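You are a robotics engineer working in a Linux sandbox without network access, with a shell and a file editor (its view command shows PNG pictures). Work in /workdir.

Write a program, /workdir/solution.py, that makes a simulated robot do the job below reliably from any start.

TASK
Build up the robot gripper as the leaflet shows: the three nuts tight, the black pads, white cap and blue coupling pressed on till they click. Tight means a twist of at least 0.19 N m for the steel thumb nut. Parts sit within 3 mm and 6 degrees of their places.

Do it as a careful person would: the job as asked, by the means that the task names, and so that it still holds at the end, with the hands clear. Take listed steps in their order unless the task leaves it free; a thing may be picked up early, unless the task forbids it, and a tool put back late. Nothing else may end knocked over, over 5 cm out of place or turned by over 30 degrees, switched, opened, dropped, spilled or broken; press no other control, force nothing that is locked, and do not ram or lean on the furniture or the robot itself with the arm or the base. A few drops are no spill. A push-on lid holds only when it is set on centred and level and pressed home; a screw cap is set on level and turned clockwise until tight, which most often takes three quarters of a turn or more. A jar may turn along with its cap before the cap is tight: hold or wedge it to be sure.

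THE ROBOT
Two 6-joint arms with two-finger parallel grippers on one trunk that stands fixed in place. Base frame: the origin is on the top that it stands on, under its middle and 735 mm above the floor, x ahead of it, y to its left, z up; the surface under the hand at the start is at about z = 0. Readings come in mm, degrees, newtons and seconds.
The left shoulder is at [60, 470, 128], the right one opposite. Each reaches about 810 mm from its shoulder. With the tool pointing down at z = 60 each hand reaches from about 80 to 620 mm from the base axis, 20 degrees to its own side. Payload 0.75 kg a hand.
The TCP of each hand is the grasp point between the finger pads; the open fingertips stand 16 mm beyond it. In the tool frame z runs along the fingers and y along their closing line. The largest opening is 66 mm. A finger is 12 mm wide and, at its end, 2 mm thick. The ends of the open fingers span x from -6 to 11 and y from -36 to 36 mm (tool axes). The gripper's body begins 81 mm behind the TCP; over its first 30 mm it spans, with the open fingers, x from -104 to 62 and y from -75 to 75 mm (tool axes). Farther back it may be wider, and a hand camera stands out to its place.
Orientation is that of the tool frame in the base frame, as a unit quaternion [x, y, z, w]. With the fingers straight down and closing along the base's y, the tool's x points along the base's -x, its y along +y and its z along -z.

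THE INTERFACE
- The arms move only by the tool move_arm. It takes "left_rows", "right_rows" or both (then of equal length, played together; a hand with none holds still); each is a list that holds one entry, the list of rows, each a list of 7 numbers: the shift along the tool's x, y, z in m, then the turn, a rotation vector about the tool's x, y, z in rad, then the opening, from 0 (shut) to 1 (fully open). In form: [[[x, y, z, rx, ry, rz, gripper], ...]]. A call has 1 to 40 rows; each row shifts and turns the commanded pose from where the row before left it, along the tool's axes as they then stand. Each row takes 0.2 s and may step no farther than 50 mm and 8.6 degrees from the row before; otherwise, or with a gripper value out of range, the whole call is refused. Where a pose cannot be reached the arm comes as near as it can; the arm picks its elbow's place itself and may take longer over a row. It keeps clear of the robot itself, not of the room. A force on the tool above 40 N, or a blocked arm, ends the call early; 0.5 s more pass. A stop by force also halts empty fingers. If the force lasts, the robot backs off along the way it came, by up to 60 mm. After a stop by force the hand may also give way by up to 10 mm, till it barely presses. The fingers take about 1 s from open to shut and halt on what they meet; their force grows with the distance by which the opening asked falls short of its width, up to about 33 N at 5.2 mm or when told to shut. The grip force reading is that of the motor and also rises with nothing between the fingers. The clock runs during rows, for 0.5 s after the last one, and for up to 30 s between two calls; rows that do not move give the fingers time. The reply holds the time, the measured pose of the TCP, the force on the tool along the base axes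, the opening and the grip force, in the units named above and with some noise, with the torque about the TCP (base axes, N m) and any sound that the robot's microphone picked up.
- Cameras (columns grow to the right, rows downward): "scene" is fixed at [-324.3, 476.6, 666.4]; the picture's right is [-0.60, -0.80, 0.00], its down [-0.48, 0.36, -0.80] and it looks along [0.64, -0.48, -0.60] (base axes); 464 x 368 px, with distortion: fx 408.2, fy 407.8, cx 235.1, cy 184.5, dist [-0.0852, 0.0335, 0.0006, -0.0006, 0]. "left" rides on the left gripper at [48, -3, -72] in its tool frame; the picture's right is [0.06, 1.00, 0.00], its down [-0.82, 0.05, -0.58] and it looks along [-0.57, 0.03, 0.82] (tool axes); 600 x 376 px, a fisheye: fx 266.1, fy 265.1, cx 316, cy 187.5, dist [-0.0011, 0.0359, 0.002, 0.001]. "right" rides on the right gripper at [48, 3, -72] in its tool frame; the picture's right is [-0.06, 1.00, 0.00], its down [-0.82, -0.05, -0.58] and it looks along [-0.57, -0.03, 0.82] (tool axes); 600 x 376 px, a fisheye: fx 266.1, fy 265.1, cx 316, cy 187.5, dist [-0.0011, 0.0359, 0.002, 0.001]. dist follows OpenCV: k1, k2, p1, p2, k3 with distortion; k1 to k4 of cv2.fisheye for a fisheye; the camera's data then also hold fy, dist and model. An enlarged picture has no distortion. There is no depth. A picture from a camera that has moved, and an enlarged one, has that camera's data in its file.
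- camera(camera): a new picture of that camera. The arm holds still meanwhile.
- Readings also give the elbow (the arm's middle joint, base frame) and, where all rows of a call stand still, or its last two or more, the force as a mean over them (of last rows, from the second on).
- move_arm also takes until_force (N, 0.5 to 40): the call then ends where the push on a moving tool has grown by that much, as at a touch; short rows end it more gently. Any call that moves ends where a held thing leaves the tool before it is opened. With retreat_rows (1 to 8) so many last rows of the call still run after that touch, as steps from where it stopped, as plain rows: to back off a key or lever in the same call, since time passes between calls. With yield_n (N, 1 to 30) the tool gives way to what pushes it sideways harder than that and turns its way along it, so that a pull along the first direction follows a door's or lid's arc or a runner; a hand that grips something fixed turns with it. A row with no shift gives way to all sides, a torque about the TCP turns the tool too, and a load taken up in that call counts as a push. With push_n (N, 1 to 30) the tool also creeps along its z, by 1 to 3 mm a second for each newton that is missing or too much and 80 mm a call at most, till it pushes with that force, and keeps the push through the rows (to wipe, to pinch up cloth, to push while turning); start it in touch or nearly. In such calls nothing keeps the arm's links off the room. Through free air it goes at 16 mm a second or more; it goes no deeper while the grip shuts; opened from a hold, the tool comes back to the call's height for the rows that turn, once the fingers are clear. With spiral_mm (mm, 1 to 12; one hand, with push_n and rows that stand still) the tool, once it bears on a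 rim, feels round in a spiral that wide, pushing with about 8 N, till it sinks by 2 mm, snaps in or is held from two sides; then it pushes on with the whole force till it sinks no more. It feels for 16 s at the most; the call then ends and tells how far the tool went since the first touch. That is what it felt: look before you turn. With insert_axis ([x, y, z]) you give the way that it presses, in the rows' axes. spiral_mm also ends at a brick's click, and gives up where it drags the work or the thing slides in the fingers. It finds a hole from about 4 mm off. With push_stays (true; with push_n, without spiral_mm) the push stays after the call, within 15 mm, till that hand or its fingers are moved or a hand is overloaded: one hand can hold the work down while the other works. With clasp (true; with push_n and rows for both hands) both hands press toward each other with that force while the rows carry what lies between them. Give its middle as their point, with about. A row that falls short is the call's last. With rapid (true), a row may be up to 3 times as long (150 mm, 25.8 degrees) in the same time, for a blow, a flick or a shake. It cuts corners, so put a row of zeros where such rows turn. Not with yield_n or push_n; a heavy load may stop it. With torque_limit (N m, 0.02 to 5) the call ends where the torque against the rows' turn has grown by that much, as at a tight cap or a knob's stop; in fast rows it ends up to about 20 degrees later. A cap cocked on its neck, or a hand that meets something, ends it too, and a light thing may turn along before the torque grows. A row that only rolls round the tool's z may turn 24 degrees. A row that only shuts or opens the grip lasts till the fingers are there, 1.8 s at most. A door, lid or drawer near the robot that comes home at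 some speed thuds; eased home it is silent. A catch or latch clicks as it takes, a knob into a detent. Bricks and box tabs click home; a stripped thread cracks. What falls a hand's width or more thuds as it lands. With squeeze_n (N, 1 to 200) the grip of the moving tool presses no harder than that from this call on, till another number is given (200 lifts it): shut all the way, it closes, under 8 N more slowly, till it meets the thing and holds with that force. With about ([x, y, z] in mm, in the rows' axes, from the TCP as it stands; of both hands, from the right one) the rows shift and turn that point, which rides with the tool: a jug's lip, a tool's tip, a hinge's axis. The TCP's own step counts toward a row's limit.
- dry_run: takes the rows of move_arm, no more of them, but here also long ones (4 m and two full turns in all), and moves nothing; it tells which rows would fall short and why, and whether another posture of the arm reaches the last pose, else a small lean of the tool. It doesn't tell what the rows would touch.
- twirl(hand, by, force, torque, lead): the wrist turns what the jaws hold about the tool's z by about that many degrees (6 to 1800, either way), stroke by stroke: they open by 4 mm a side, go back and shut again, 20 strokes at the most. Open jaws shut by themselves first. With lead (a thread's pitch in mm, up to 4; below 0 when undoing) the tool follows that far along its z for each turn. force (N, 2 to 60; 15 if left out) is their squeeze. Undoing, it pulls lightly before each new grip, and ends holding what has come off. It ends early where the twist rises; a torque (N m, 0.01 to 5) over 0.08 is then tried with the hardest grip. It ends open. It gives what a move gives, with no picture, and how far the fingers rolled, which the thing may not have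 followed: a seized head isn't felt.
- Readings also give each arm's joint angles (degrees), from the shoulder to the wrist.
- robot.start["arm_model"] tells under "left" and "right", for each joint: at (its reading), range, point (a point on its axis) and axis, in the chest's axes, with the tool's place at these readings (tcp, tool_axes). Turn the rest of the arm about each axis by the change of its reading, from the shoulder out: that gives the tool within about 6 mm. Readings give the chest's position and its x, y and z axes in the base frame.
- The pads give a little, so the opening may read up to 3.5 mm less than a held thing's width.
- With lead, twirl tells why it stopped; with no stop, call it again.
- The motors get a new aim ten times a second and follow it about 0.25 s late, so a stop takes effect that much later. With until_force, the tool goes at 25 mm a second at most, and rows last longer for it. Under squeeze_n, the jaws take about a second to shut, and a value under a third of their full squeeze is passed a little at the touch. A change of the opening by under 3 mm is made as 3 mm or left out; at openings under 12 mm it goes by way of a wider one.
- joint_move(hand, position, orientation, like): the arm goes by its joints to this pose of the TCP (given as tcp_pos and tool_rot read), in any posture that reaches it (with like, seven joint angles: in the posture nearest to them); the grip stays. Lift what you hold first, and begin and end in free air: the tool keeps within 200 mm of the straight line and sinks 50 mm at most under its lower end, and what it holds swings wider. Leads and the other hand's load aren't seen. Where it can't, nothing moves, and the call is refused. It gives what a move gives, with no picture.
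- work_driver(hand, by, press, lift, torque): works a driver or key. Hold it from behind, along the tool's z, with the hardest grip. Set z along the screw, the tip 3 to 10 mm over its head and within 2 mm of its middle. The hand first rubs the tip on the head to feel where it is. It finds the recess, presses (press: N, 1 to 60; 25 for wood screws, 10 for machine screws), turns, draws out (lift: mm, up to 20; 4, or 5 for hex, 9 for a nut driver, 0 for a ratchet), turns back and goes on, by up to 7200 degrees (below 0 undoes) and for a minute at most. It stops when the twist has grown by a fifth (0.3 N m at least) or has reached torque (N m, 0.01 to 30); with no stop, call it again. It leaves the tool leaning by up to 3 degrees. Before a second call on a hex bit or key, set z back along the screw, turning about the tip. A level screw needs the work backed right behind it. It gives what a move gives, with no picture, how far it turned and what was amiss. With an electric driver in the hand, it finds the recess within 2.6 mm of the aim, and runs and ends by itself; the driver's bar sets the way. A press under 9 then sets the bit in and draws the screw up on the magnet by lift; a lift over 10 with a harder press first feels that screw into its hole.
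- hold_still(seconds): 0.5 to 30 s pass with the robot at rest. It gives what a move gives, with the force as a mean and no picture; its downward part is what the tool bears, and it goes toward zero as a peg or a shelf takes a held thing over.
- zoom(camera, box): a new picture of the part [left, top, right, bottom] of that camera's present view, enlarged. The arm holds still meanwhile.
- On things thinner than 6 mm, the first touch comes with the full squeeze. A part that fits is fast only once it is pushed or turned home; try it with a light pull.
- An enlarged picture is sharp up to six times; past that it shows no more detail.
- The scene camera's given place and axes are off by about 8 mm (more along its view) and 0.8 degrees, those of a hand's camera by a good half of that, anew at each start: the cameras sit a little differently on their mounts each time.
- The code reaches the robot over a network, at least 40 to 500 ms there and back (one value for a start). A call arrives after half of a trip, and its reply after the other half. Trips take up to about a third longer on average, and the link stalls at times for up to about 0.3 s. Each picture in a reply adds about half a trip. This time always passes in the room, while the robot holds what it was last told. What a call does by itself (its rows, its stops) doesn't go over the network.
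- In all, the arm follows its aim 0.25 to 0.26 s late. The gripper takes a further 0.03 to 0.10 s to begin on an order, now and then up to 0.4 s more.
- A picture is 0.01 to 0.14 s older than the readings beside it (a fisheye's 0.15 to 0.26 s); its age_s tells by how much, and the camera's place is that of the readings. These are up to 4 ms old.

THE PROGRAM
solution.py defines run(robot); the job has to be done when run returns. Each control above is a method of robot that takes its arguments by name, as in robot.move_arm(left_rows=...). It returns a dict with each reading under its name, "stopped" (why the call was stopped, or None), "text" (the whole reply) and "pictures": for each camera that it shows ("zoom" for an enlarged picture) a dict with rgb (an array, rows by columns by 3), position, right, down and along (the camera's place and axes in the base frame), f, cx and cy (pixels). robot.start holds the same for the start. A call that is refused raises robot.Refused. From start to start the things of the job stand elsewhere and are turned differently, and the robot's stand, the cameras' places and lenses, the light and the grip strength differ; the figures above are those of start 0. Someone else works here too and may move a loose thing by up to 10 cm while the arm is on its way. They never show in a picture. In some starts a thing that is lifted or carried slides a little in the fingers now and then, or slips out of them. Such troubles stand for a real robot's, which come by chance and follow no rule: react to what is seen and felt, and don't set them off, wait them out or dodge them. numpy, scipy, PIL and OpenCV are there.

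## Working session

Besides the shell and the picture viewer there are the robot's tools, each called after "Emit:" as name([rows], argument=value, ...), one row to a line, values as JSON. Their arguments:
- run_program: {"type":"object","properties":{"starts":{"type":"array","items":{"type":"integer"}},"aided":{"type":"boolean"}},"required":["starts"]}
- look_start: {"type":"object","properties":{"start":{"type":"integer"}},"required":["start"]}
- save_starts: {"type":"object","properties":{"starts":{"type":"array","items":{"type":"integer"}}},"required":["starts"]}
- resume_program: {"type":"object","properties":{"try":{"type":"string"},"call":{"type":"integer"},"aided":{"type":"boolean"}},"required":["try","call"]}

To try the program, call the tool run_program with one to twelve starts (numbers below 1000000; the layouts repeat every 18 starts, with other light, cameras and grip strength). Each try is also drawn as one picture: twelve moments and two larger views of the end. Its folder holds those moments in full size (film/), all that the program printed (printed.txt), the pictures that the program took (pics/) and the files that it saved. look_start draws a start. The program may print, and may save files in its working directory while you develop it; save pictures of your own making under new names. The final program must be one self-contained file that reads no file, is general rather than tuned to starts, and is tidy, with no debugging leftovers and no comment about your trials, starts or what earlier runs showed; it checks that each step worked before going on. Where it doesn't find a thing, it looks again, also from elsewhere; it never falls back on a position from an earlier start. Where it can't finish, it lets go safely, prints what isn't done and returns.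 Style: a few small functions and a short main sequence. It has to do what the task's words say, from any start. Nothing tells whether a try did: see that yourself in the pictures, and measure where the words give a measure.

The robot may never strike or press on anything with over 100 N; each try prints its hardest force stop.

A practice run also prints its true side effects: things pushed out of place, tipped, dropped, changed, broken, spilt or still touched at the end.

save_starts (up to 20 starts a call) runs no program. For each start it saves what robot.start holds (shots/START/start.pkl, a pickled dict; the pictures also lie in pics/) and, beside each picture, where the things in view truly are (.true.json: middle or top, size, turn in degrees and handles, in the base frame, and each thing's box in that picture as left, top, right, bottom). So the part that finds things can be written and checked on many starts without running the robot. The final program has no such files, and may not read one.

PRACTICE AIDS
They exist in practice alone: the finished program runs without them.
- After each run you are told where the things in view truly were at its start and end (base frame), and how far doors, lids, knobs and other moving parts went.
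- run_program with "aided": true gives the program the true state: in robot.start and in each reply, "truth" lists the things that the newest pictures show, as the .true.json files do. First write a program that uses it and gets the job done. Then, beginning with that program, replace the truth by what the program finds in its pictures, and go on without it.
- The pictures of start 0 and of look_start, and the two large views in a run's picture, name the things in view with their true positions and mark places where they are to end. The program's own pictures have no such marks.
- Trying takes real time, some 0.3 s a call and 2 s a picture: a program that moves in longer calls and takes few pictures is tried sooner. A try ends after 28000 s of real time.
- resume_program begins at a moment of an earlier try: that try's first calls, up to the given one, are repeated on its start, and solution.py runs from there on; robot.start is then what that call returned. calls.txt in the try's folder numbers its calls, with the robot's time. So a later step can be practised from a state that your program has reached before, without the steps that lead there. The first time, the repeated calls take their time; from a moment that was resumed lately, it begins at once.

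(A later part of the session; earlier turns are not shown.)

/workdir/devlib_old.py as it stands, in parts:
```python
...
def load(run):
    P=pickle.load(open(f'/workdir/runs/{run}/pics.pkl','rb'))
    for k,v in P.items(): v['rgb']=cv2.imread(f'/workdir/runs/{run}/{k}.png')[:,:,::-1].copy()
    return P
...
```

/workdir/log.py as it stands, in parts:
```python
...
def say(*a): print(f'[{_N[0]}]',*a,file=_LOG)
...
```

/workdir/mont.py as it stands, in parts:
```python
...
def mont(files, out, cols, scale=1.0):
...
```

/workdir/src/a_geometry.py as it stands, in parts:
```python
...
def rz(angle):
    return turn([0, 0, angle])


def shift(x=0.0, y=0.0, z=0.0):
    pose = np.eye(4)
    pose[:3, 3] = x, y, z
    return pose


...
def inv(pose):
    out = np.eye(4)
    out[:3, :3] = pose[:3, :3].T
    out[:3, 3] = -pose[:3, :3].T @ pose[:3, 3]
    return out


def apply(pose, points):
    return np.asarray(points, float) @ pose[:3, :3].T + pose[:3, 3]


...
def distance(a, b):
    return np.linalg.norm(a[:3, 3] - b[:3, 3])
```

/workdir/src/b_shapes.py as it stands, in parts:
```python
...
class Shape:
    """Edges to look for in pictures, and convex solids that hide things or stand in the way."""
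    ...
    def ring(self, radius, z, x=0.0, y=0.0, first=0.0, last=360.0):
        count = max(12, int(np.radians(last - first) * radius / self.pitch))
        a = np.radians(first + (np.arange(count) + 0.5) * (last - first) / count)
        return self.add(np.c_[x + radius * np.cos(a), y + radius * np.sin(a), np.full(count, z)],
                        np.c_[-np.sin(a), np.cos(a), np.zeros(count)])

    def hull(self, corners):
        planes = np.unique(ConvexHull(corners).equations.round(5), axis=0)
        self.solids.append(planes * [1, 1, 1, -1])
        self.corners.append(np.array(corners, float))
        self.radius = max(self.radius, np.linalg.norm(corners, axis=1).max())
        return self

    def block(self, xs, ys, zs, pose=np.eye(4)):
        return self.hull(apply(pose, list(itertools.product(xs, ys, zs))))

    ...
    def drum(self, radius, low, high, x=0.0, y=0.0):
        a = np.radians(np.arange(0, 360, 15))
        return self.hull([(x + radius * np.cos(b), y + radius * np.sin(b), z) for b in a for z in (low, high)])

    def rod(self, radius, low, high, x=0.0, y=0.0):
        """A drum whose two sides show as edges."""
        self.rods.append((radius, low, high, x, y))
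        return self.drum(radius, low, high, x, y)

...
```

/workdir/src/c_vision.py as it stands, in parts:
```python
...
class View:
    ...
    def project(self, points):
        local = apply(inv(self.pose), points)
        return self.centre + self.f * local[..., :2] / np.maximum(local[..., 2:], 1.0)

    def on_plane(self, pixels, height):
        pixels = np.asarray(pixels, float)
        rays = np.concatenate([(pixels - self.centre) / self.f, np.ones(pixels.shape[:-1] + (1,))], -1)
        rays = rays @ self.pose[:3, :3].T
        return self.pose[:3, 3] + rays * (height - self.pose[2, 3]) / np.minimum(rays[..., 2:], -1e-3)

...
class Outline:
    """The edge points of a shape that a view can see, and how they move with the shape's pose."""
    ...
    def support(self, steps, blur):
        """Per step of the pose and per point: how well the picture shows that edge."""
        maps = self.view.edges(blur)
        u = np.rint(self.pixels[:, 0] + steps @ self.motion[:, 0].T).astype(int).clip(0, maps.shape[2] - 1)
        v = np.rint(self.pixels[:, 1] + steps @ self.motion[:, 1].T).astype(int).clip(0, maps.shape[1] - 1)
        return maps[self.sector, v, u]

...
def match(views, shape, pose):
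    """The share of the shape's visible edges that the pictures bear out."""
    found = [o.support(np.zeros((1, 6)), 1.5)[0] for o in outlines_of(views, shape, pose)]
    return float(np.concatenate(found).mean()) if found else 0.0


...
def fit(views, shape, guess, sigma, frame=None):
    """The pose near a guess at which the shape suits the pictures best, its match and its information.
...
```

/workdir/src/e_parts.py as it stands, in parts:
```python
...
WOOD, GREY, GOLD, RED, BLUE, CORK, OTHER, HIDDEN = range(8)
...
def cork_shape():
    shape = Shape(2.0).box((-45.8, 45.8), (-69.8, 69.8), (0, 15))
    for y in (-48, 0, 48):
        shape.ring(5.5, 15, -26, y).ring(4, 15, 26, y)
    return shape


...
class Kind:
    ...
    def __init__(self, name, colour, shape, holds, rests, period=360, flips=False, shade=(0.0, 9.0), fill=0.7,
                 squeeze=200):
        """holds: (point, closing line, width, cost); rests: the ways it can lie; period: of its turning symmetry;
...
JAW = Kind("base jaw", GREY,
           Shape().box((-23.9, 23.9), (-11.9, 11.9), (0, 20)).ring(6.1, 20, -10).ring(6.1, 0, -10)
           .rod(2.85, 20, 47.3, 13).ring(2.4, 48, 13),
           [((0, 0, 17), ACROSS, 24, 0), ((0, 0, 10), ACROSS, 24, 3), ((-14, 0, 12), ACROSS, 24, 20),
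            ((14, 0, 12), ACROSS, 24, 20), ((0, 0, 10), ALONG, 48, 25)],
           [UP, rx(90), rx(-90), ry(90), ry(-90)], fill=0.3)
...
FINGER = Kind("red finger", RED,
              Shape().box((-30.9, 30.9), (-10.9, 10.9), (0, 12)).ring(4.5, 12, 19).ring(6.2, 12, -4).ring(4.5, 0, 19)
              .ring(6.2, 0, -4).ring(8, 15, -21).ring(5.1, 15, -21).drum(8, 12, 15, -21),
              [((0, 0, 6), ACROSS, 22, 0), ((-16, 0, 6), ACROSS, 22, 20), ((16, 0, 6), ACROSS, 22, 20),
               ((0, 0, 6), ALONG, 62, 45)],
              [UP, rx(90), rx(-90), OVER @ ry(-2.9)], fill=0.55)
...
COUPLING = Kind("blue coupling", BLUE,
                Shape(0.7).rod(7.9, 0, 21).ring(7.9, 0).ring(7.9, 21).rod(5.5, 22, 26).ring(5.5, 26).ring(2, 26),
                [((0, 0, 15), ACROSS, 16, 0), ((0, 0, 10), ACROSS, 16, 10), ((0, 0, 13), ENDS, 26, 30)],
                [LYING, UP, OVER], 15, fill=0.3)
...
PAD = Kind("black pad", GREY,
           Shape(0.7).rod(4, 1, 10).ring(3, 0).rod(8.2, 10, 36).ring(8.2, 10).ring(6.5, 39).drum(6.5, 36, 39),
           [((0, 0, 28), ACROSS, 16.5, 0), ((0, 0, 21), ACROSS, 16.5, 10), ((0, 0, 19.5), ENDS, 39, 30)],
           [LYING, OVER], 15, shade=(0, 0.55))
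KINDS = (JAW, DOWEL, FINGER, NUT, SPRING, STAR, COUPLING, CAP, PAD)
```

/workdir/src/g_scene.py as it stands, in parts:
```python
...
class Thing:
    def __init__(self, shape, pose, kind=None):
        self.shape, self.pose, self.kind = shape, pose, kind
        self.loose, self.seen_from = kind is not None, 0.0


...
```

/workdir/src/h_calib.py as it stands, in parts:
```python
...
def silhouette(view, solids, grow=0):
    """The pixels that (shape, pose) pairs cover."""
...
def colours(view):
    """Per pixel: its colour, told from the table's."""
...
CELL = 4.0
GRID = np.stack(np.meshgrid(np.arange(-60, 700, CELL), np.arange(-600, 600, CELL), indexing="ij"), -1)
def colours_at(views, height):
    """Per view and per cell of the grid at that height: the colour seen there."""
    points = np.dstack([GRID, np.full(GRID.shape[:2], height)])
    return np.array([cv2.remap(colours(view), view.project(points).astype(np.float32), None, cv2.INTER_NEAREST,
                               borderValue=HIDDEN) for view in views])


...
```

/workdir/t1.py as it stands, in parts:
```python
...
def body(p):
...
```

```bash
cd /workdir && cat devlib.py t15.py t19.py mont.py && ls runs runs/013_start11 runs/013_start11/pics | head -120 && ls start0 start0/pics
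```

```text
import pickle, sys, time, json, glob, os, re
for _f in sorted(glob.glob('/workdir/src/*.py')): exec(compile(open(_f).read(),_f,'exec'))
np.set_printoptions(precision=2, suppress=True, linewidth=200)
from mont import mont
_old=open('/workdir/devlib_old.py').read()
exec(_old[_old.index('def campose'):_old.index('def fingers')]); exec(_old[_old.index('def calib_shape'):_old.index('def cal_of')])
say=print
class FakeArm:
    mount=Arm.mount
    def __init__(s,side,errors=None,width=66): s.side=side; s.errors=np.zeros(12) if errors is None else errors; s.width=width
def rundir(run):
    return glob.glob(f'/workdir/runs/{run}')[0]
def views_of(run,shared=False,only=None):
    d=rundir(run); S=pickle.load(open(d+'/shots.pkl','rb')); files={int(os.path.basename(f).split('_')[0]):f for f in glob.glob(d+'/pics/*zoom.png')}
    order=sorted(files); arms={s:FakeArm(s) for s in SIGN}; out=[]
    for s,k in zip(S,order):
        if only is not None and s['n'] not in only: continue
        s['rgb']=cv2.imread(files[k])[:,:,::-1].copy()
        a=arms[s['side']] if shared else FakeArm(s['side'],s['errors']); a.wood=s.get('wood'); a.width=s['width']
        v=View(s,a); v.n=s['n']; out.append(v)
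    return (out,arms) if shared else out
def truth(start):
    d={}
    for c in('scene','left','right'):
        t=json.load(open(f'/workdir/shots/{start%18}/pics/000_{c}.true.json')); t=t['things'] if 'things' in t else t
        for x in t: d[(x['name'],tuple(x['centre']))]=x
    return list(d.values())
exec(open('devlib.py').read())
def setup(run):
    V,arms=views_of(run,True); C=pickle.load(open(rundir(run)+'/cal.pkl','rb'))
    for s,a in arms.items(): a.errors=C['errors'][s]; learn_wood(a,V[:C['nsurvey']])
    for v in V: v.place()
    return V,arms,C
def mosaic(V,z=2,cell=1.0):
    X,Y=np.meshgrid(np.arange(660,-60,-cell),np.arange(560,-560,-cell),indexing='ij'); P=np.dstack([X,Y,0*X+z])
    best=np.full(X.shape,1e9); im=np.zeros(X.shape+(3,),np.uint8)
    for v in V:
        px=v.project(P).astype(np.float32); ok=cv2.remap((colours(v)!=HIDDEN).astype(np.uint8),px,None,0)>0
        d=np.where(ok,np.hypot(X-v.pose[0,3],Y-v.pose[1,3]),2e9); m=d<best; best[m]=d[m]; im[m]=cv2.remap(v.rgb[:,:,::-1].copy(),px,None,1)[m]
    return im
if __name__=='__main__':
    ims=[]
    for run in sys.argv[1:]:
        V,arms,C=setup(run); im=mosaic(V[:C['nsurvey']]); cv2.putText(im,run,(5,25),0,1,(255,255,255),2); ims.append(im)
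    mont(ims,'v/a.png',2,0.68)
exec(open('t15.py').read().split("if __name__")[0])
NAMES={'base jaw':JAW,'brass dowel':DOWEL,'gripper finger':FINGER,'ejector spring':SPRING,'ejector star':STAR,'steel thumb nut':NUT,'grip pad':PAD}
if len(sys.argv)>2 or 'q' in os.environ: say=lambda *a:0
ims=[]
for run in sys.argv[1:]:
    V,arms,C=setup(run); V=V[:C['nsurvey']]; t=time.time()
    scene=Scene(list(arms.values())); scene.body=Thing(body_shape(),C['body']); scene.things.append(scene.body)
    mark_scenery(scene,V)
    for v in V: take_in(scene,v)
    im=mosaic(V); P=lambda p:(int(560-p[1]),int(660-p[0]))
    for th in scene.things+scene.fixtures:
        for c in th.shape.corners:
            c=apply(th.pose,c); c=c[c[:,2]<70]
            if len(c): cv2.polylines(im,[cv2.convexHull(np.array([P(p) for p in c]))],True,(0,255,0))
        if th.kind: cv2.putText(im,f'{th.kind.name.split()[-1]} {th.score:.2f}',P(th.pose[:,3]+[20,20,0,0]),0,0.55,(255,255,255),1,cv2.LINE_AA)
    ims.append(im); err=[]
    for x in truth(int(run.split('start')[1])):
        d=[((th.pose@th.kind.middle)[:3,3]-x['centre']) for th in scene.things if th.kind is NAMES[x['name']]]
        d=min(d,key=np.linalg.norm) if d else np.array([99,99,99])
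        if np.linalg.norm(d)>12: print('  MISSED',x['name'],x['centre'])
        else: err.append(d)
    print(run,round(time.time()-t),'s',[sum(th.kind is k for th in scene.things) for k in KINDS],'err',np.abs(err).max(0),'min score',min(th.score for th in scene.things if th.kind))
mont(ims,'v/a.png',min(2,len(ims)),0.68 if len(ims)>1 else 1.2)
import sys, cv2, numpy as np
def mont(files, out, cols, scale=1.0):
    ims=[cv2.imread(f) if isinstance(f,str) else f for f in files]
    ims=[cv2.resize(i,None,fx=scale,fy=scale,interpolation=cv2.INTER_AREA if scale<1 else cv2.INTER_CUBIC) for i in ims]
    h=max(i.shape[0] for i in ims); w=max(i.shape[1] for i in ims)
    rows=(len(ims)+cols-1)//cols
    M=np.zeros((rows*h,cols*w,3),np.uint8)
    for k,i in enumerate(ims):
        r,c=divmod(k,cols); M[r*h:r*h+i.shape[0],c*w:c*w+i.shape[1]]=i
    cv2.imwrite(out,M)
if __name__=='__main__':
    mont(sys.argv[4:],sys.argv[1],int(sys.argv[2]),float(sys.argv[3]))
runs:
002_start1
003_start0
004_start0
005_start0
006_start0
007_start0
007_start1
007_start3
008_start0
009_start0
009_start1
010_start1
011_start0
012_start0
012_start5
013_start11
013_start13
013_start16
013_start2
013_start4
013_start7
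013_start8

runs/013_start11:
cal.pkl
calls.txt
film
film.png
log.txt
pics
printed.txt
shots.pkl
solution.py

runs/013_start11/pics:
000_left.json
000_left.png
000_right.json
000_right.png
000_scene.json
000_scene.png
004_zoom.json
004_zoom.png
007_zoom.json
007_zoom.png
009_zoom.json
009_zoom.png
012_zoom.json
012_zoom.png
014_zoom.json
014_zoom.png
017_zoom.json
017_zoom.png
019_zoom.json
019_zoom.png
022_zoom.json
022_zoom.png
026_zoom.json
026_zoom.png
029_zoom.json
029_zoom.png
031_zoom.json
031_zoom.png
034_zoom.json
034_zoom.png
036_zoom.json
036_zoom.png
039_zoom.json
039_zoom.png
041_zoom.json
041_zoom.png
044_zoom.json
044_zoom.png
047_zoom.json
047_zoom.png
050_zoom.json
050_zoom.png
053_zoom.json
053_zoom.png
055_zoom.json
055_zoom.png
058_zoom.json
058_zoom.png
060_zoom.json
060_zoom.png
063_zoom.json
063_zoom.png
065_zoom.json
065_zoom.png
068_zoom.json
068_zoom.png
070_zoom.json
070_zoom.png
074_zoom.json
074_zoom.png
077_zoom.json
077_zoom.png
079_zoom.json
079_zoom.png
082_zoom.json
082_zoom.png
084_zoom.json
084_zoom.png
087_zoom.json
087_zoom.png
089_zoom.json
089_zoom.png
start0:
pics

start0/pics:
000_left.json
000_left.png
000_right.json
000_right.png
000_scene.json
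000_scene.png
```

View /workdir/start0/pics/000_scene.png

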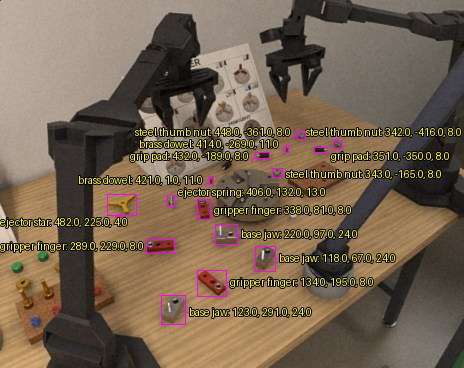

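View /workdir/v/a.png

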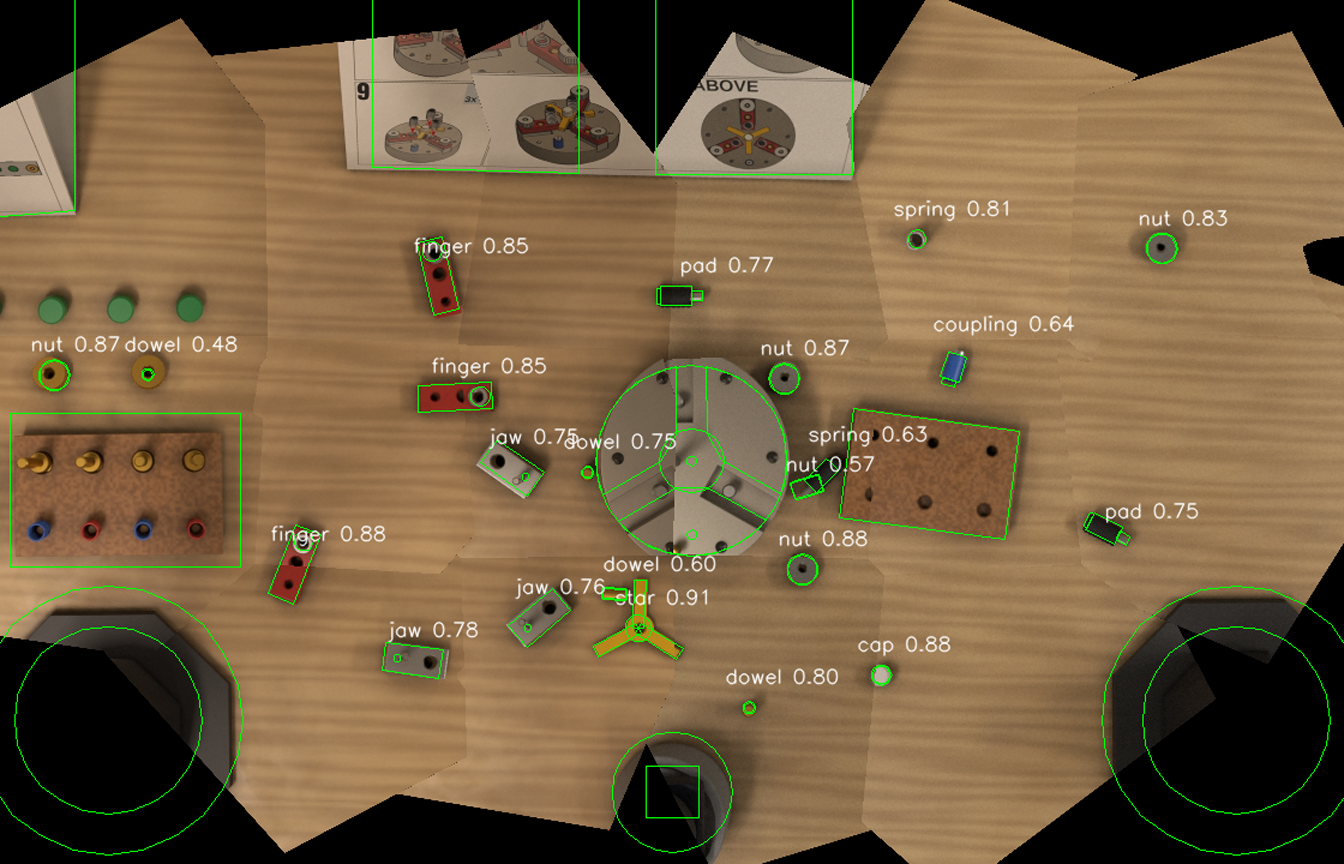

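```bash
cd /workdir && cat devlib_old.py | head -70; ls runs/006_start0/pics | wc -l; python3 -c "
import cv2,glob
for f in sorted(glob.glob('runs/013_start11/pics/*zoom.png'))[:3]: print(cv2.imread(f).shape)
"; cat runs/013_start11/calls.txt | tail -5
```

```text
def campose(c):
    T=np.eye(4); T[:3,:3]=Rotation.from_matrix(np.array([c['right'],c['down'],c['along']]).T).as_matrix(); T[:3,3]=c['position']; return T
def toolpose(r,side):
    T=np.eye(4); T[:3,:3]=Rotation.from_quat(r[side+'_tool_rot']).as_matrix(); T[:3,3]=r[side+'_tcp_pos']; return T
def load(run):
    P=pickle.load(open(f'/workdir/runs/{run}/pics.pkl','rb'))
    for k,v in P.items(): v['rgb']=cv2.imread(f'/workdir/runs/{run}/{k}.png')[:,:,::-1].copy()
    return P
def draw(view,items,scale=1,im=None):
    im=view.rgb[:,:,::-1].copy() if im is None else im
    if scale!=1: im=cv2.resize(im,None,fx=scale,fy=scale,interpolation=cv2.INTER_CUBIC)
    for shape,pose,col in items:
        o=Outline(view,shape,pose)
        for u,v in (o.pixels+0.5)*scale-0.5: cv2.circle(im,(int(round(u*8)),int(round(v*8))),6,col,-1,cv2.LINE_AA,3)
    return im
def fingers(): pass
def calib_shape(fn,p,free,obs,iters=4,reach=(4,3,2.5,2.5,2.5,2.5,2.5),psig=None):
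    """obs: list of [views, pose, guess, sigma]"""
    p=dict(p); p0=dict(p)
    for it in range(iters):
        S=fn(p); Sd=[fn(dict(p,**{k:p[k]+1e-4})) for k in free]
        H=np.eye(len(free))*1.0; g=np.array([(p0[k]-p[k]) for k in free])*1.0; parts=[]; allr=[]
        for ob in obs:
            views,pose,guess,sig=ob
            A=[];B=[];r=[];w=[]
            for v in views:
                o=Outline(v,S,pose)
                if len(o.points)<6: continue
                d,ww=o.offsets(reach[it]); eye=apply(inv(pose),v.pose[:3,3])
                cols=[]
                for s in Sd:
                    q=s.edges_from(eye)[0]
                    cols.append(((v.project(apply(pose,q[o.seen]))-o.pixels)*o.normals).sum(1)/1e-4 if len(q)==len(o.seen) else np.zeros(len(d)))
                A.append(np.einsum('ni,nij->nj',o.normals,o.motion)); B.append(np.array(cols).T); r.append(d); w.append(ww/(1+(d/(reach[it]*0.5))**2)**2)
            A,B,r,w=map(np.concatenate,(A,B,r,w)); allr.append(r[w>0.3])
            pr=np.diag(1/np.array(sig,float)**2)
            Haa=A.T@(A*w[:,None])+pr; Hab=A.T@(B*w[:,None]); ga=A.T@(w*r)-pr@six_of(inv(guess)@pose)
            H+=B.T@(B*w[:,None])-Hab.T@np.linalg.solve(Haa,Hab); g+=B.T@(w*r)-Hab.T@np.linalg.solve(Haa,ga)
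            parts.append((Haa,Hab,ga))
        dp=np.linalg.solve(H,g)
        for k,x in zip(free,dp): p[k]+=x
        for ob,(Haa,Hab,ga) in zip(obs,parts): ob[1]=ob[1]@nudge(np.linalg.solve(Haa,ga-Hab@dp))
    print('rms',np.concatenate(allr).std(),{k:round(float(v),2) for k,v in p.items()})
    return p
def plot(panels,cols,out='v/a.png',w=300,h=220):
    ims=[]
    for title,series in panels:
        im=np.full((h,w,3),255,np.uint8); X=np.concatenate([s[0] for s in series]); Y=np.concatenate([s[1] for s in series])
        x0,x1,y0,y1=X.min(),X.max()+1e-9,Y.min(),Y.max()+1e-9
        f=lambda x,y:(int(10+(x-x0)/(x1-x0)*(w-20)),int(h-10-(y-y0)/(y1-y0)*(h-35)))
        if y0<0<y1: cv2.line(im,f(x0,0),f(x1,0),(200,200,200))
        for s,c in zip(series,[(0,0,255),(255,0,0),(0,160,0),(0,0,0),(200,0,200),(0,160,200)]*3):
            pts=[f(x,y) for x,y in zip(s[0],s[1])]
            if len(s)<3: cv2.polylines(im,[np.array(pts)],False,c)
            for p in pts: cv2.circle(im,p,2,c,-1)
        cv2.putText(im,f'{title} x{x0:.1f}:{x1:.1f} y{y0:.2f}:{y1:.2f}',(3,14),0,0.42,(0,0,0)); cv2.rectangle(im,(0,0),(w,h),0); ims.append(im)
    mont(ims,out,cols)
def cal_of(start): pass
46
(600, 600, 3)
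(600, 600, 3)
(600, 600, 3)
65 149.7 s zoom
66 153.5 s move_arm
67 153.7 s zoom
68 158.3 s move_arm
69 158.4 s zoom
```

```bash
cd /workdir && ls runs/006_start0/*.png | xargs -n1 basename | tr '\n' ' '; python3 - <<'E'
import glob,cv2
from mont import mont
fs=sorted(glob.glob('runs/006_start0/pics/*zoom.png'))
ims=[]
for f in fs:
    im=cv2.imread(f); cv2.putText(im,f.split('/')[-1][:3],(5,40),0,1.5,(255,255,255),3); ims.append(im)
mont(ims,'v/a.png',6,0.36)
E
```

```text
cap0.png cap1.png cork0.png cork1.png coup0.png coup1.png dowel0.png dowel1.png film.png finger0.png finger1.png jaw0.png jaw1.png nut0.png nut1.png pad0.png pad1.png spring0.png spring1.png star0.png star1.png 
```

View /workdir/v/a.png

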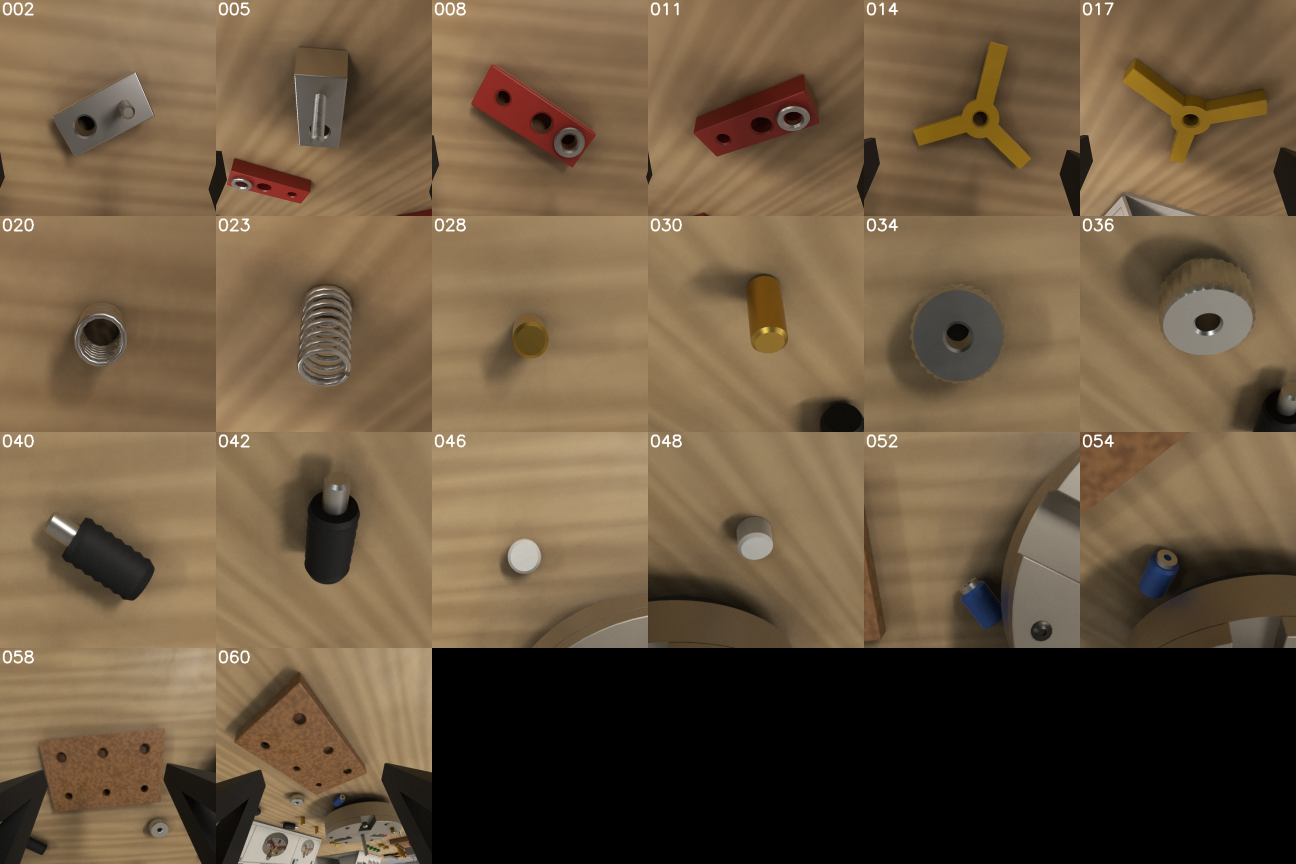

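```bash
cd /workdir && python3 - <<'E'
import glob,cv2
from mont import mont
c=lambda n,x,y,h:cv2.resize(cv2.imread(f'runs/006_start0/pics/{n:03d}_zoom.png')[y-h:y+h,x-h:x+h],(440,440),interpolation=cv2.INTER_CUBIC)
g=lambda im:(255*(im/255.)**0.7).astype('uint8')
mont([g(c(40,280,350,170)),g(c(42,320,270,170)),g(c(46,255,345,90)),g(c(48,295,295,90)),g(c(52,325,470,100)),g(c(54,220,395,100))],'v/a.png',3,1)
E
grep -h -i -A12 '"grip pad"' shots/0/pics/000_scene.true.json | tr -d ' \n' | head -c 500; echo; for i in $(seq 0 17); do python3 - <<E
import json,glob
for f in glob.glob('shots/$i/pics/*.true.json'):
    t=json.load(open(f)); t=t['things'] if 'things' in t else t
    for x in t:
        if any(k in x['name'] for k in ('cap','coupl')): print($i,x)
E
done
```

```text
{"time_s":0.0,"things":[{"name":"basejaw","centre":[220.0,97.0,24.0],"size":[48.0,24.0,48.0],"yaw":54.0,"tilt":0,"foot_top_z":[0.0,48.0],"box":[215,224,237,244]},{"name":"brassdowel","centre":[421.0,1.0,11.0],"size":[10.0,10.0,21.0],"yaw":-7.0,"tilt":0,"foot_top_z":[0.0,21.0],"box":[209,176,213,184]},{"name":"gripperfinger","centre":[338.0,81.0,8.0],"size":[62.0,22.0,15.0],"yaw":155.0,"tilt":0,"foot_top_z":[0.0,15.0],"box":[197,199,210,219]},{"name":"basejaw","centre":[118.0,67.0,24.0],"size":[4
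```

View /workdir/v/a.png

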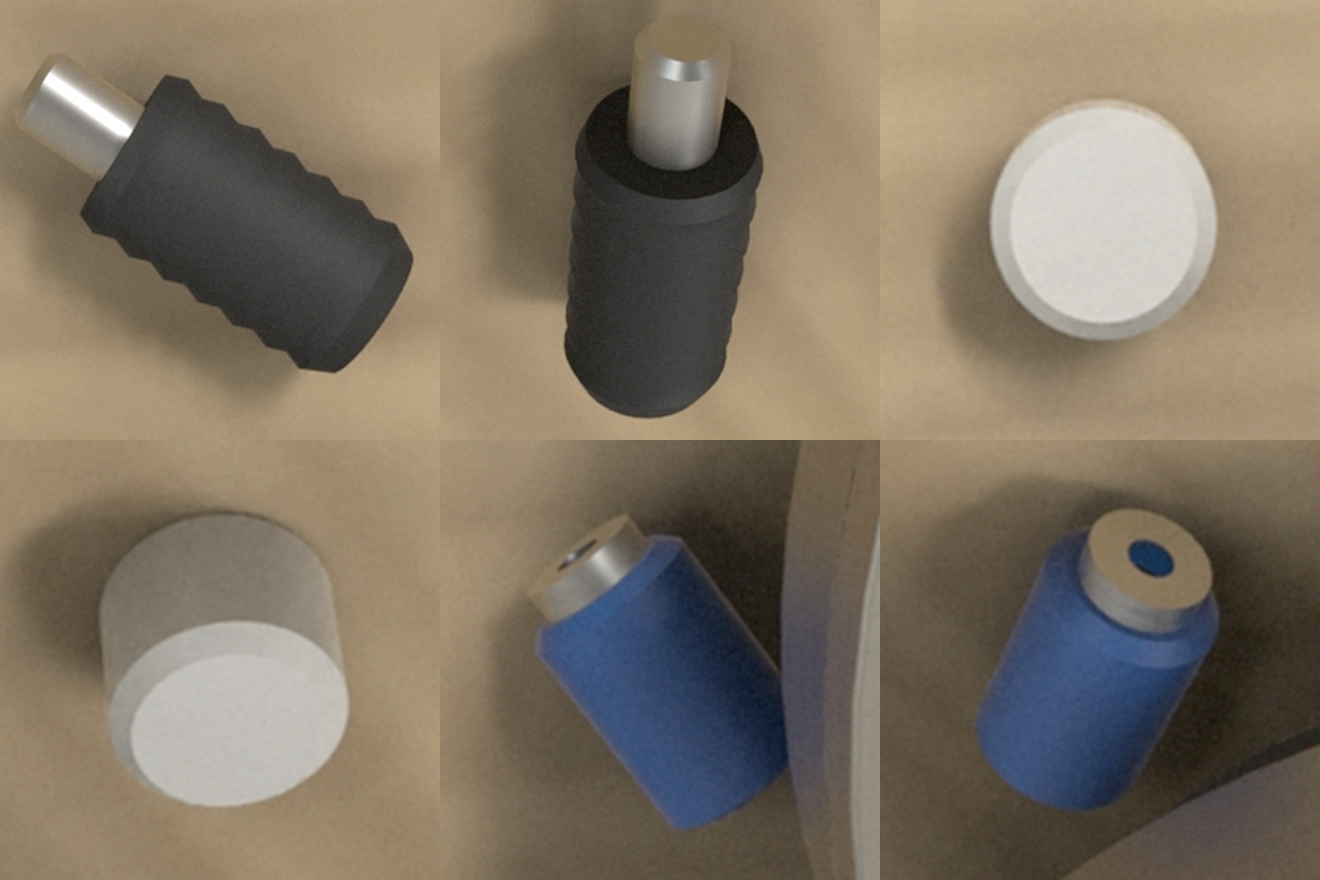

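```bash
cd /workdir && python3 - <<'E'
import re
s=open('src/e_parts.py').read()
s=s.replace('''Shape(0.7).rod(7.9, 0, 21).ring(7.9, 0).ring(7.9, 21).rod(5.5, 22, 26).ring(5.5, 26).ring(2, 26),''',
 '''Shape(0.7).rod(8, 0, 21).ring(8, 0).ring(6.8, 22).rod(6, 22, 25.5).ring(6, 25.5).ring(2, 25.5),''')
s=s.replace('''Shape(0.7).rod(4, 1, 10).ring(3, 0).rod(8.2, 10, 36).ring(8.2, 10).ring(6.5, 39).drum(6.5, 36, 39),''',
 '''Shape(0.7).rod(4, 1, 10).ring(3, 0).rod(8.2, 10, 37).ring(8.5, 10).ring(7, 39).drum(7, 37, 39),''')
open('src/e_parts.py','w').write(s)
E
cat > src/i_find.py <<'E'
# ---------------------------------------------------------------- finding the parts

LEAFLET = 420.0  # its width


def patches(mask):
    count, labels = cv2.connectedComponents(mask.astype(np.uint8))
    return [labels == k for k in range(1, count)]


def morph(mask, how, *size):
    return cv2.morphologyEx(np.uint8(mask), how, np.ones((size[0], size[-1]))) > 0


def mark_boards(scene, views):
    """Note the cork boards, and whatever stands on one that is not the kit's own."""
    seen = colours_at(views, 15)
    share = np.isin(seen, (CORK, GOLD, RED, BLUE)).sum(0) / np.maximum((seen != HIDDEN).sum(0), 1)
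    for patch in patches(morph(share > 0.3, cv2.MORPH_OPEN, 3)):
        if (patch & (seen == CORK).any(0)).sum() * CELL ** 2 > 3000:
            middle, size, angle = cv2.minAreaRect(GRID[patch].astype(np.float32))
            pose = shift(*middle) @ rz(angle + 90 * (size[0] > size[1]))
            view = min(views, key=lambda view: np.linalg.norm(view.project([*middle, 15]) - view.centre))
            found, score, _ = max((fit([view], cork_shape(), pose @ rz(half), [7, 7, 1, 0.3, 0.3, 4]) for half in (0, 180)),
                                  key=lambda t: t[1])
            rough = Shape().block(*np.outer(np.sort(size) / 2 + 4, [-1, 1]), (0, 50))
            scene.things.append(Thing(cork_shape(), found) if score > 0.55 else Thing(rough, pose))


def mark_leaflets(scene, views):
    """Note the leaflets, which lean back from a line on the table."""
    seen = colours_at(views, 0)
    solid = (seen == GREY).any(0) & ((seen == WOOD).sum(0) <= (seen == GREY).sum(0) / 4)
    solid[GRID[..., 0] < scene.body.pose[0, 3] + 130] = 0
    solid = morph(morph(solid, cv2.MORPH_CLOSE, 2), cv2.MORPH_OPEN, 9)
    for patch in patches(morph(solid, cv2.MORPH_DILATE, 9, 25)):
        columns = (patch & solid).any(0)
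        xs, ys = GRID[(patch & solid).argmax(0), 0, 0][columns], GRID[0, columns, 1]
        front = xs < np.percentile(xs, 30) + 25
        if front.sum() > 12:
            ys, (slope, x) = ys[front], np.polyfit(ys[front], xs[front], 1)
            more = np.clip(LEAFLET - np.ptp(ys), 0, 50) + 4
            corners = [(x + slope * y + back, y, z) for y in (ys.min() - more, ys.max() + more)
                       for back, z in ((-6, 0), (125, 280), (220, 280), (220, 0))]
            scene.things.append(Thing(Shape().hull(corners), np.eye(4)))


def likeness(view, kind, pose, patch):
    """How well a part at that pose accounts for the edges, the colour and the shade of a patch."""
    inside = silhouette(view, [(kind.shape, pose)]) & ~view.hidden
    if inside.sum() < 30 or (colours(view)[inside] == kind.colour).mean() < kind.fill:
        return 0.0
    table = morph(inside, cv2.MORPH_DILATE, 41) & (colours(view) == WOOD)
    own = inside & (colours(view) == kind.colour)
    shade = np.exp(np.median(view.tone[own]) - np.median(view.tone[table])) if table.any() else kind.shade[0]
    covered = morph(inside, cv2.MORPH_DILATE, 7)[patch].mean()
    view.last = round(float((colours(view)[inside] == kind.colour).mean()), 2), round(float(shade), 2), round(float(covered), 2)  # DEV
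    return match([view], kind.shape, pose) * (0.4 + 0.6 * covered) * (1 if kind.shade[0] <= shade <= kind.shade[1] else 0.6)


def on_table(kind, pose):
    """A frame under the part's middle, along the table."""
    return shift(*(pose @ kind.middle)[:2, 3])


def guesses(view, patch, kind, rest):
    """The likeliest few poses of a part that lies that way where a patch is, by its edges alone."""
    depth = cv2.distanceTransform(np.uint8(morph(patch, cv2.MORPH_CLOSE, 15)), cv2.DIST_L2, 3)
    seeds = np.array([np.argwhere(patch).mean(0), np.argwhere(depth > 0.9 * depth.max())[0]])[:, ::-1]
    spots = view.on_plane(seeds, min(apply(rest, kind.points)[:, 2].max(), 20) * 0.7)[:, :2]
    steps = np.array([(x, y, 0) for x in range(-6, 7, 2) for y in range(-6, 7, 2)], float)
    tries = []
    for spot in spots[:1 + (np.linalg.norm(spots[0] - spots[1]) > 8)]:
        for yaw in range(0, kind.period if abs(rest[2, 2]) > 0.9 else 360, 15):
            pose = shift(*spot) @ rz(yaw) @ rest
            outline = Outline(view, kind.shape, pose)
            if len(outline.points) > 20:
                score = outline.support(np.c_[steps @ pose[:3, :3], 0 * steps], 3).mean(1)
                tries.append((score.max(), shift(*steps[score.argmax()]) @ pose))
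    return sorted(tries, key=lambda t: -t[0])[:3]


def settle(view, patch, kind, pose, sigma):
    """The likeness, kind and pose of a part on the table, fitted from a guess."""
    pose = fit([view], kind.shape, pose, [sigma, sigma, 1.5, 0.4, 0.4, 5], on_table(kind, pose))[0]
    return likeness(view, kind, pose, patch), kind, pose


def identify(view, patch):
    """How surely a patch of colour shows a part, its kind and its pose; the usual ways to lie are tried first."""
    shown = np.bincount(colours(view)[patch], minlength=8) / patch.sum()
    best = 0.0, None, None
    for rests, enough in ((slice(1), 0.7), (slice(1, None), 0.0)):
        rough = [(likeness(view, kind, pose, patch) ** 0.3 * score, kind, pose)
                 for kind in KINDS if shown[kind.colour] > 0.2 for rest in kind.rests[rests]
                 for score, pose in guesses(view, patch, kind, rest)]
        found = [settle(view, patch, kind, pose, 1.5) for score, kind, pose in sorted(rough, key=lambda g: -g[0])[:4] if score > 0]
        best = max([best] + found, key=lambda t: t[0])
        if best[0] > enough:
            break
    if best[1] in (JAW, FINGER, COUPLING, PAD):
        frame = on_table(*best[1:])
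        best = max(best, settle(view, patch, best[1], frame @ rz(180) @ inv(frame) @ best[2], 3), key=lambda t: t[0])
    return best


def in_sight(view, thing):
    """The share of a thing's edges that nothing hides in a view."""
    screens, view.screens = view.screens, []
    whole = Outline(view, thing.shape, thing.pose, framed=False).seen.sum()
    view.screens = screens
    return Outline(view, thing.shape, thing.pose).seen.sum() / max(whole, 1)


def lump(outline):
    """Something unknown that stands on these points of the table."""
    middle = np.r_[outline.mean(0)[:2], 0]
    rim = cv2.convexHull((outline - middle)[:, :2].astype(np.float32))[:, 0]
    return Thing(Shape().hull([(*(0.8 * p), z) for p in rim for z in (0, 20)]), shift(*middle), loose=True)


def take_in(scene, view):
    """Bring the list of loose things up to date with a view."""
    view.screens = view.screens[:1] + [(t.shape, t.pose) for t in scene.fixtures + scene.things if not t.loose]
    view.hidden = silhouette(view, view.screens, 3)
    frame = np.ones_like(view.hidden)
    frame[3:-3, 3:-3] = False
    coloured = ~np.isin(colours(view), (WOOD, CORK, HIDDEN)) & ~view.hidden
    for thing in [thing for thing in scene.things if thing.loose]:
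        covered = silhouette(view, [(thing.shape, thing.pose)])
        if covered.any() and not (covered & frame).any() and view.hidden[covered].mean() < 0.15:
            if thing.score < SURE or distance(view.pose, thing.pose) < 230:
                scene.things.remove(thing)
    scale = view.f / view.pose[2, 3]
    for _ in range(3):
        known = silhouette(view, [(t.shape, t.pose) for t in scene.things if t.loose], round(3 * scale))
        for patch in patches(morph(coloured & ~known, cv2.MORPH_CLOSE, 5)):
            outline = view.on_plane(np.argwhere(patch)[:, ::-1], 10)
            area = patch.sum() * (np.linalg.norm(outline[0] - view.pose[:3, 3]) / view.f) ** 2
            if not 30 < area < 5000 or (patch & frame).any() or outline[:, 0].mean() < 0:
                continue
            score, kind, pose = identify(view, patch)
            thing = Thing(kind.shape, pose, kind, True) if score > 0.5 else None
            say('   patch', view.n, outline.mean(0)[:2].round(), round(area), kind and kind.name, round(score, 2), thing and round(in_sight(view, thing), 2), kind and likeness(view, kind, pose, patch) and view.last)  # DEV
            if thing and in_sight(view, thing) > 0.6:
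                thing.score = score * min(1.0, 0.2 + in_sight(view, thing))
                scene.things.append(thing)
            elif area > 120 and not morph(patch, cv2.MORPH_DILATE, 3)[view.hidden | known].any():
                scene.things.append(lump(outline))
            else:
                coloured &= ~patch


SURE = 0.68  # a likeness that needs no second opinion


E
python3 - <<'E'
s=open('/workdir/src/g_scene.py').read()
s=s.replace('''    def __init__(self, shape, pose, kind=None):
        self.shape, self.pose, self.kind = shape, pose, kind
        self.loose, self.seen_from = kind is not None, 0.0
''','''    def __init__(self, shape, pose, kind=None, loose=False):
        self.shape, self.pose, self.kind, self.loose, self.score = shape, pose, kind, loose, 0.0
''')
open('/workdir/src/g_scene.py','w').write(s)
s=open('/workdir/t19.py').read()
s=s.replace("mark_scenery(scene,V)","mark_boards(scene,V); mark_leaflets(scene,V)").replace("if len(sys.argv)>2 or 'q' in os.environ: say=lambda *a:0","LOG=open('v/det%s.log'%os.environ.get('o','a'),'w'); say=lambda *a:print(*a,file=LOG)").replace("mont(ims,'v/a.png'","mont(ims,'v/%s.png'%os.environ.get('o','a')").replace("t=time.time()","t=time.time(); say(run)")
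open('/workdir/t19.py','w').write(s)
E
export OMP_NUM_THREADS=1 OPENBLAS_NUM_THREADS=1; (o=a python3 t19.py 013_start11 013_start13 013_start16 013_start2 > v/a.txt 2>&1 &  o=b python3 t19.py 013_start4 013_start7 013_start8 012_start0 012_start5 > v/b.txt 2>&1; wait); cat v/a.txt v/b.txt
```

```text
  MISSED ejector star [152.0, 27.0, 4.0]
  MISSED grip pad [268.0, -127.0, 8.0]
013_start11 40 s [3, 3, 3, 5, 2, 1, 1, 1, 2] err [10.32  6.56  1.29] min score 0.6188903995395936
  MISSED grip pad [445.0, -214.0, 8.0]
013_start13 41 s [3, 3, 3, 4, 4, 1, 1, 1, 2] err [8.18 8.61 0.94] min score 0.5577111228496981
013_start16 44 s [3, 3, 3, 3, 4, 1, 1, 1, 2] err [9.34 2.9  0.99] min score 0.6841204166412354
013_start2 35 s [3, 4, 3, 5, 3, 1, 1, 2, 2] err [7.95 4.54 1.33] min score 0.5467342856731124
013_start4 41 s [3, 4, 3, 4, 2, 1, 1, 1, 3] err [4.61 4.67 1.34] min score 0.5635199284334795
013_start7 25 s [3, 3, 3, 5, 3, 1, 0, 1, 2] err [5.07 7.39 1.47] min score 0.5023304224014282
013_start8 23 s [3, 5, 3, 3, 2, 1, 1, 1, 3] err [5.95 4.38 2.09] min score 0.5310240380039299
012_start0 32 s [3, 5, 3, 3, 2, 1, 1, 1, 3] err [4.56 8.35 1.59] min score 0.5372365117073059
012_start5 24 s [3, 6, 3, 3, 2, 1, 1, 1, 3] err [3.91 6.37 1.72] min score 0.5211531519889832
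```

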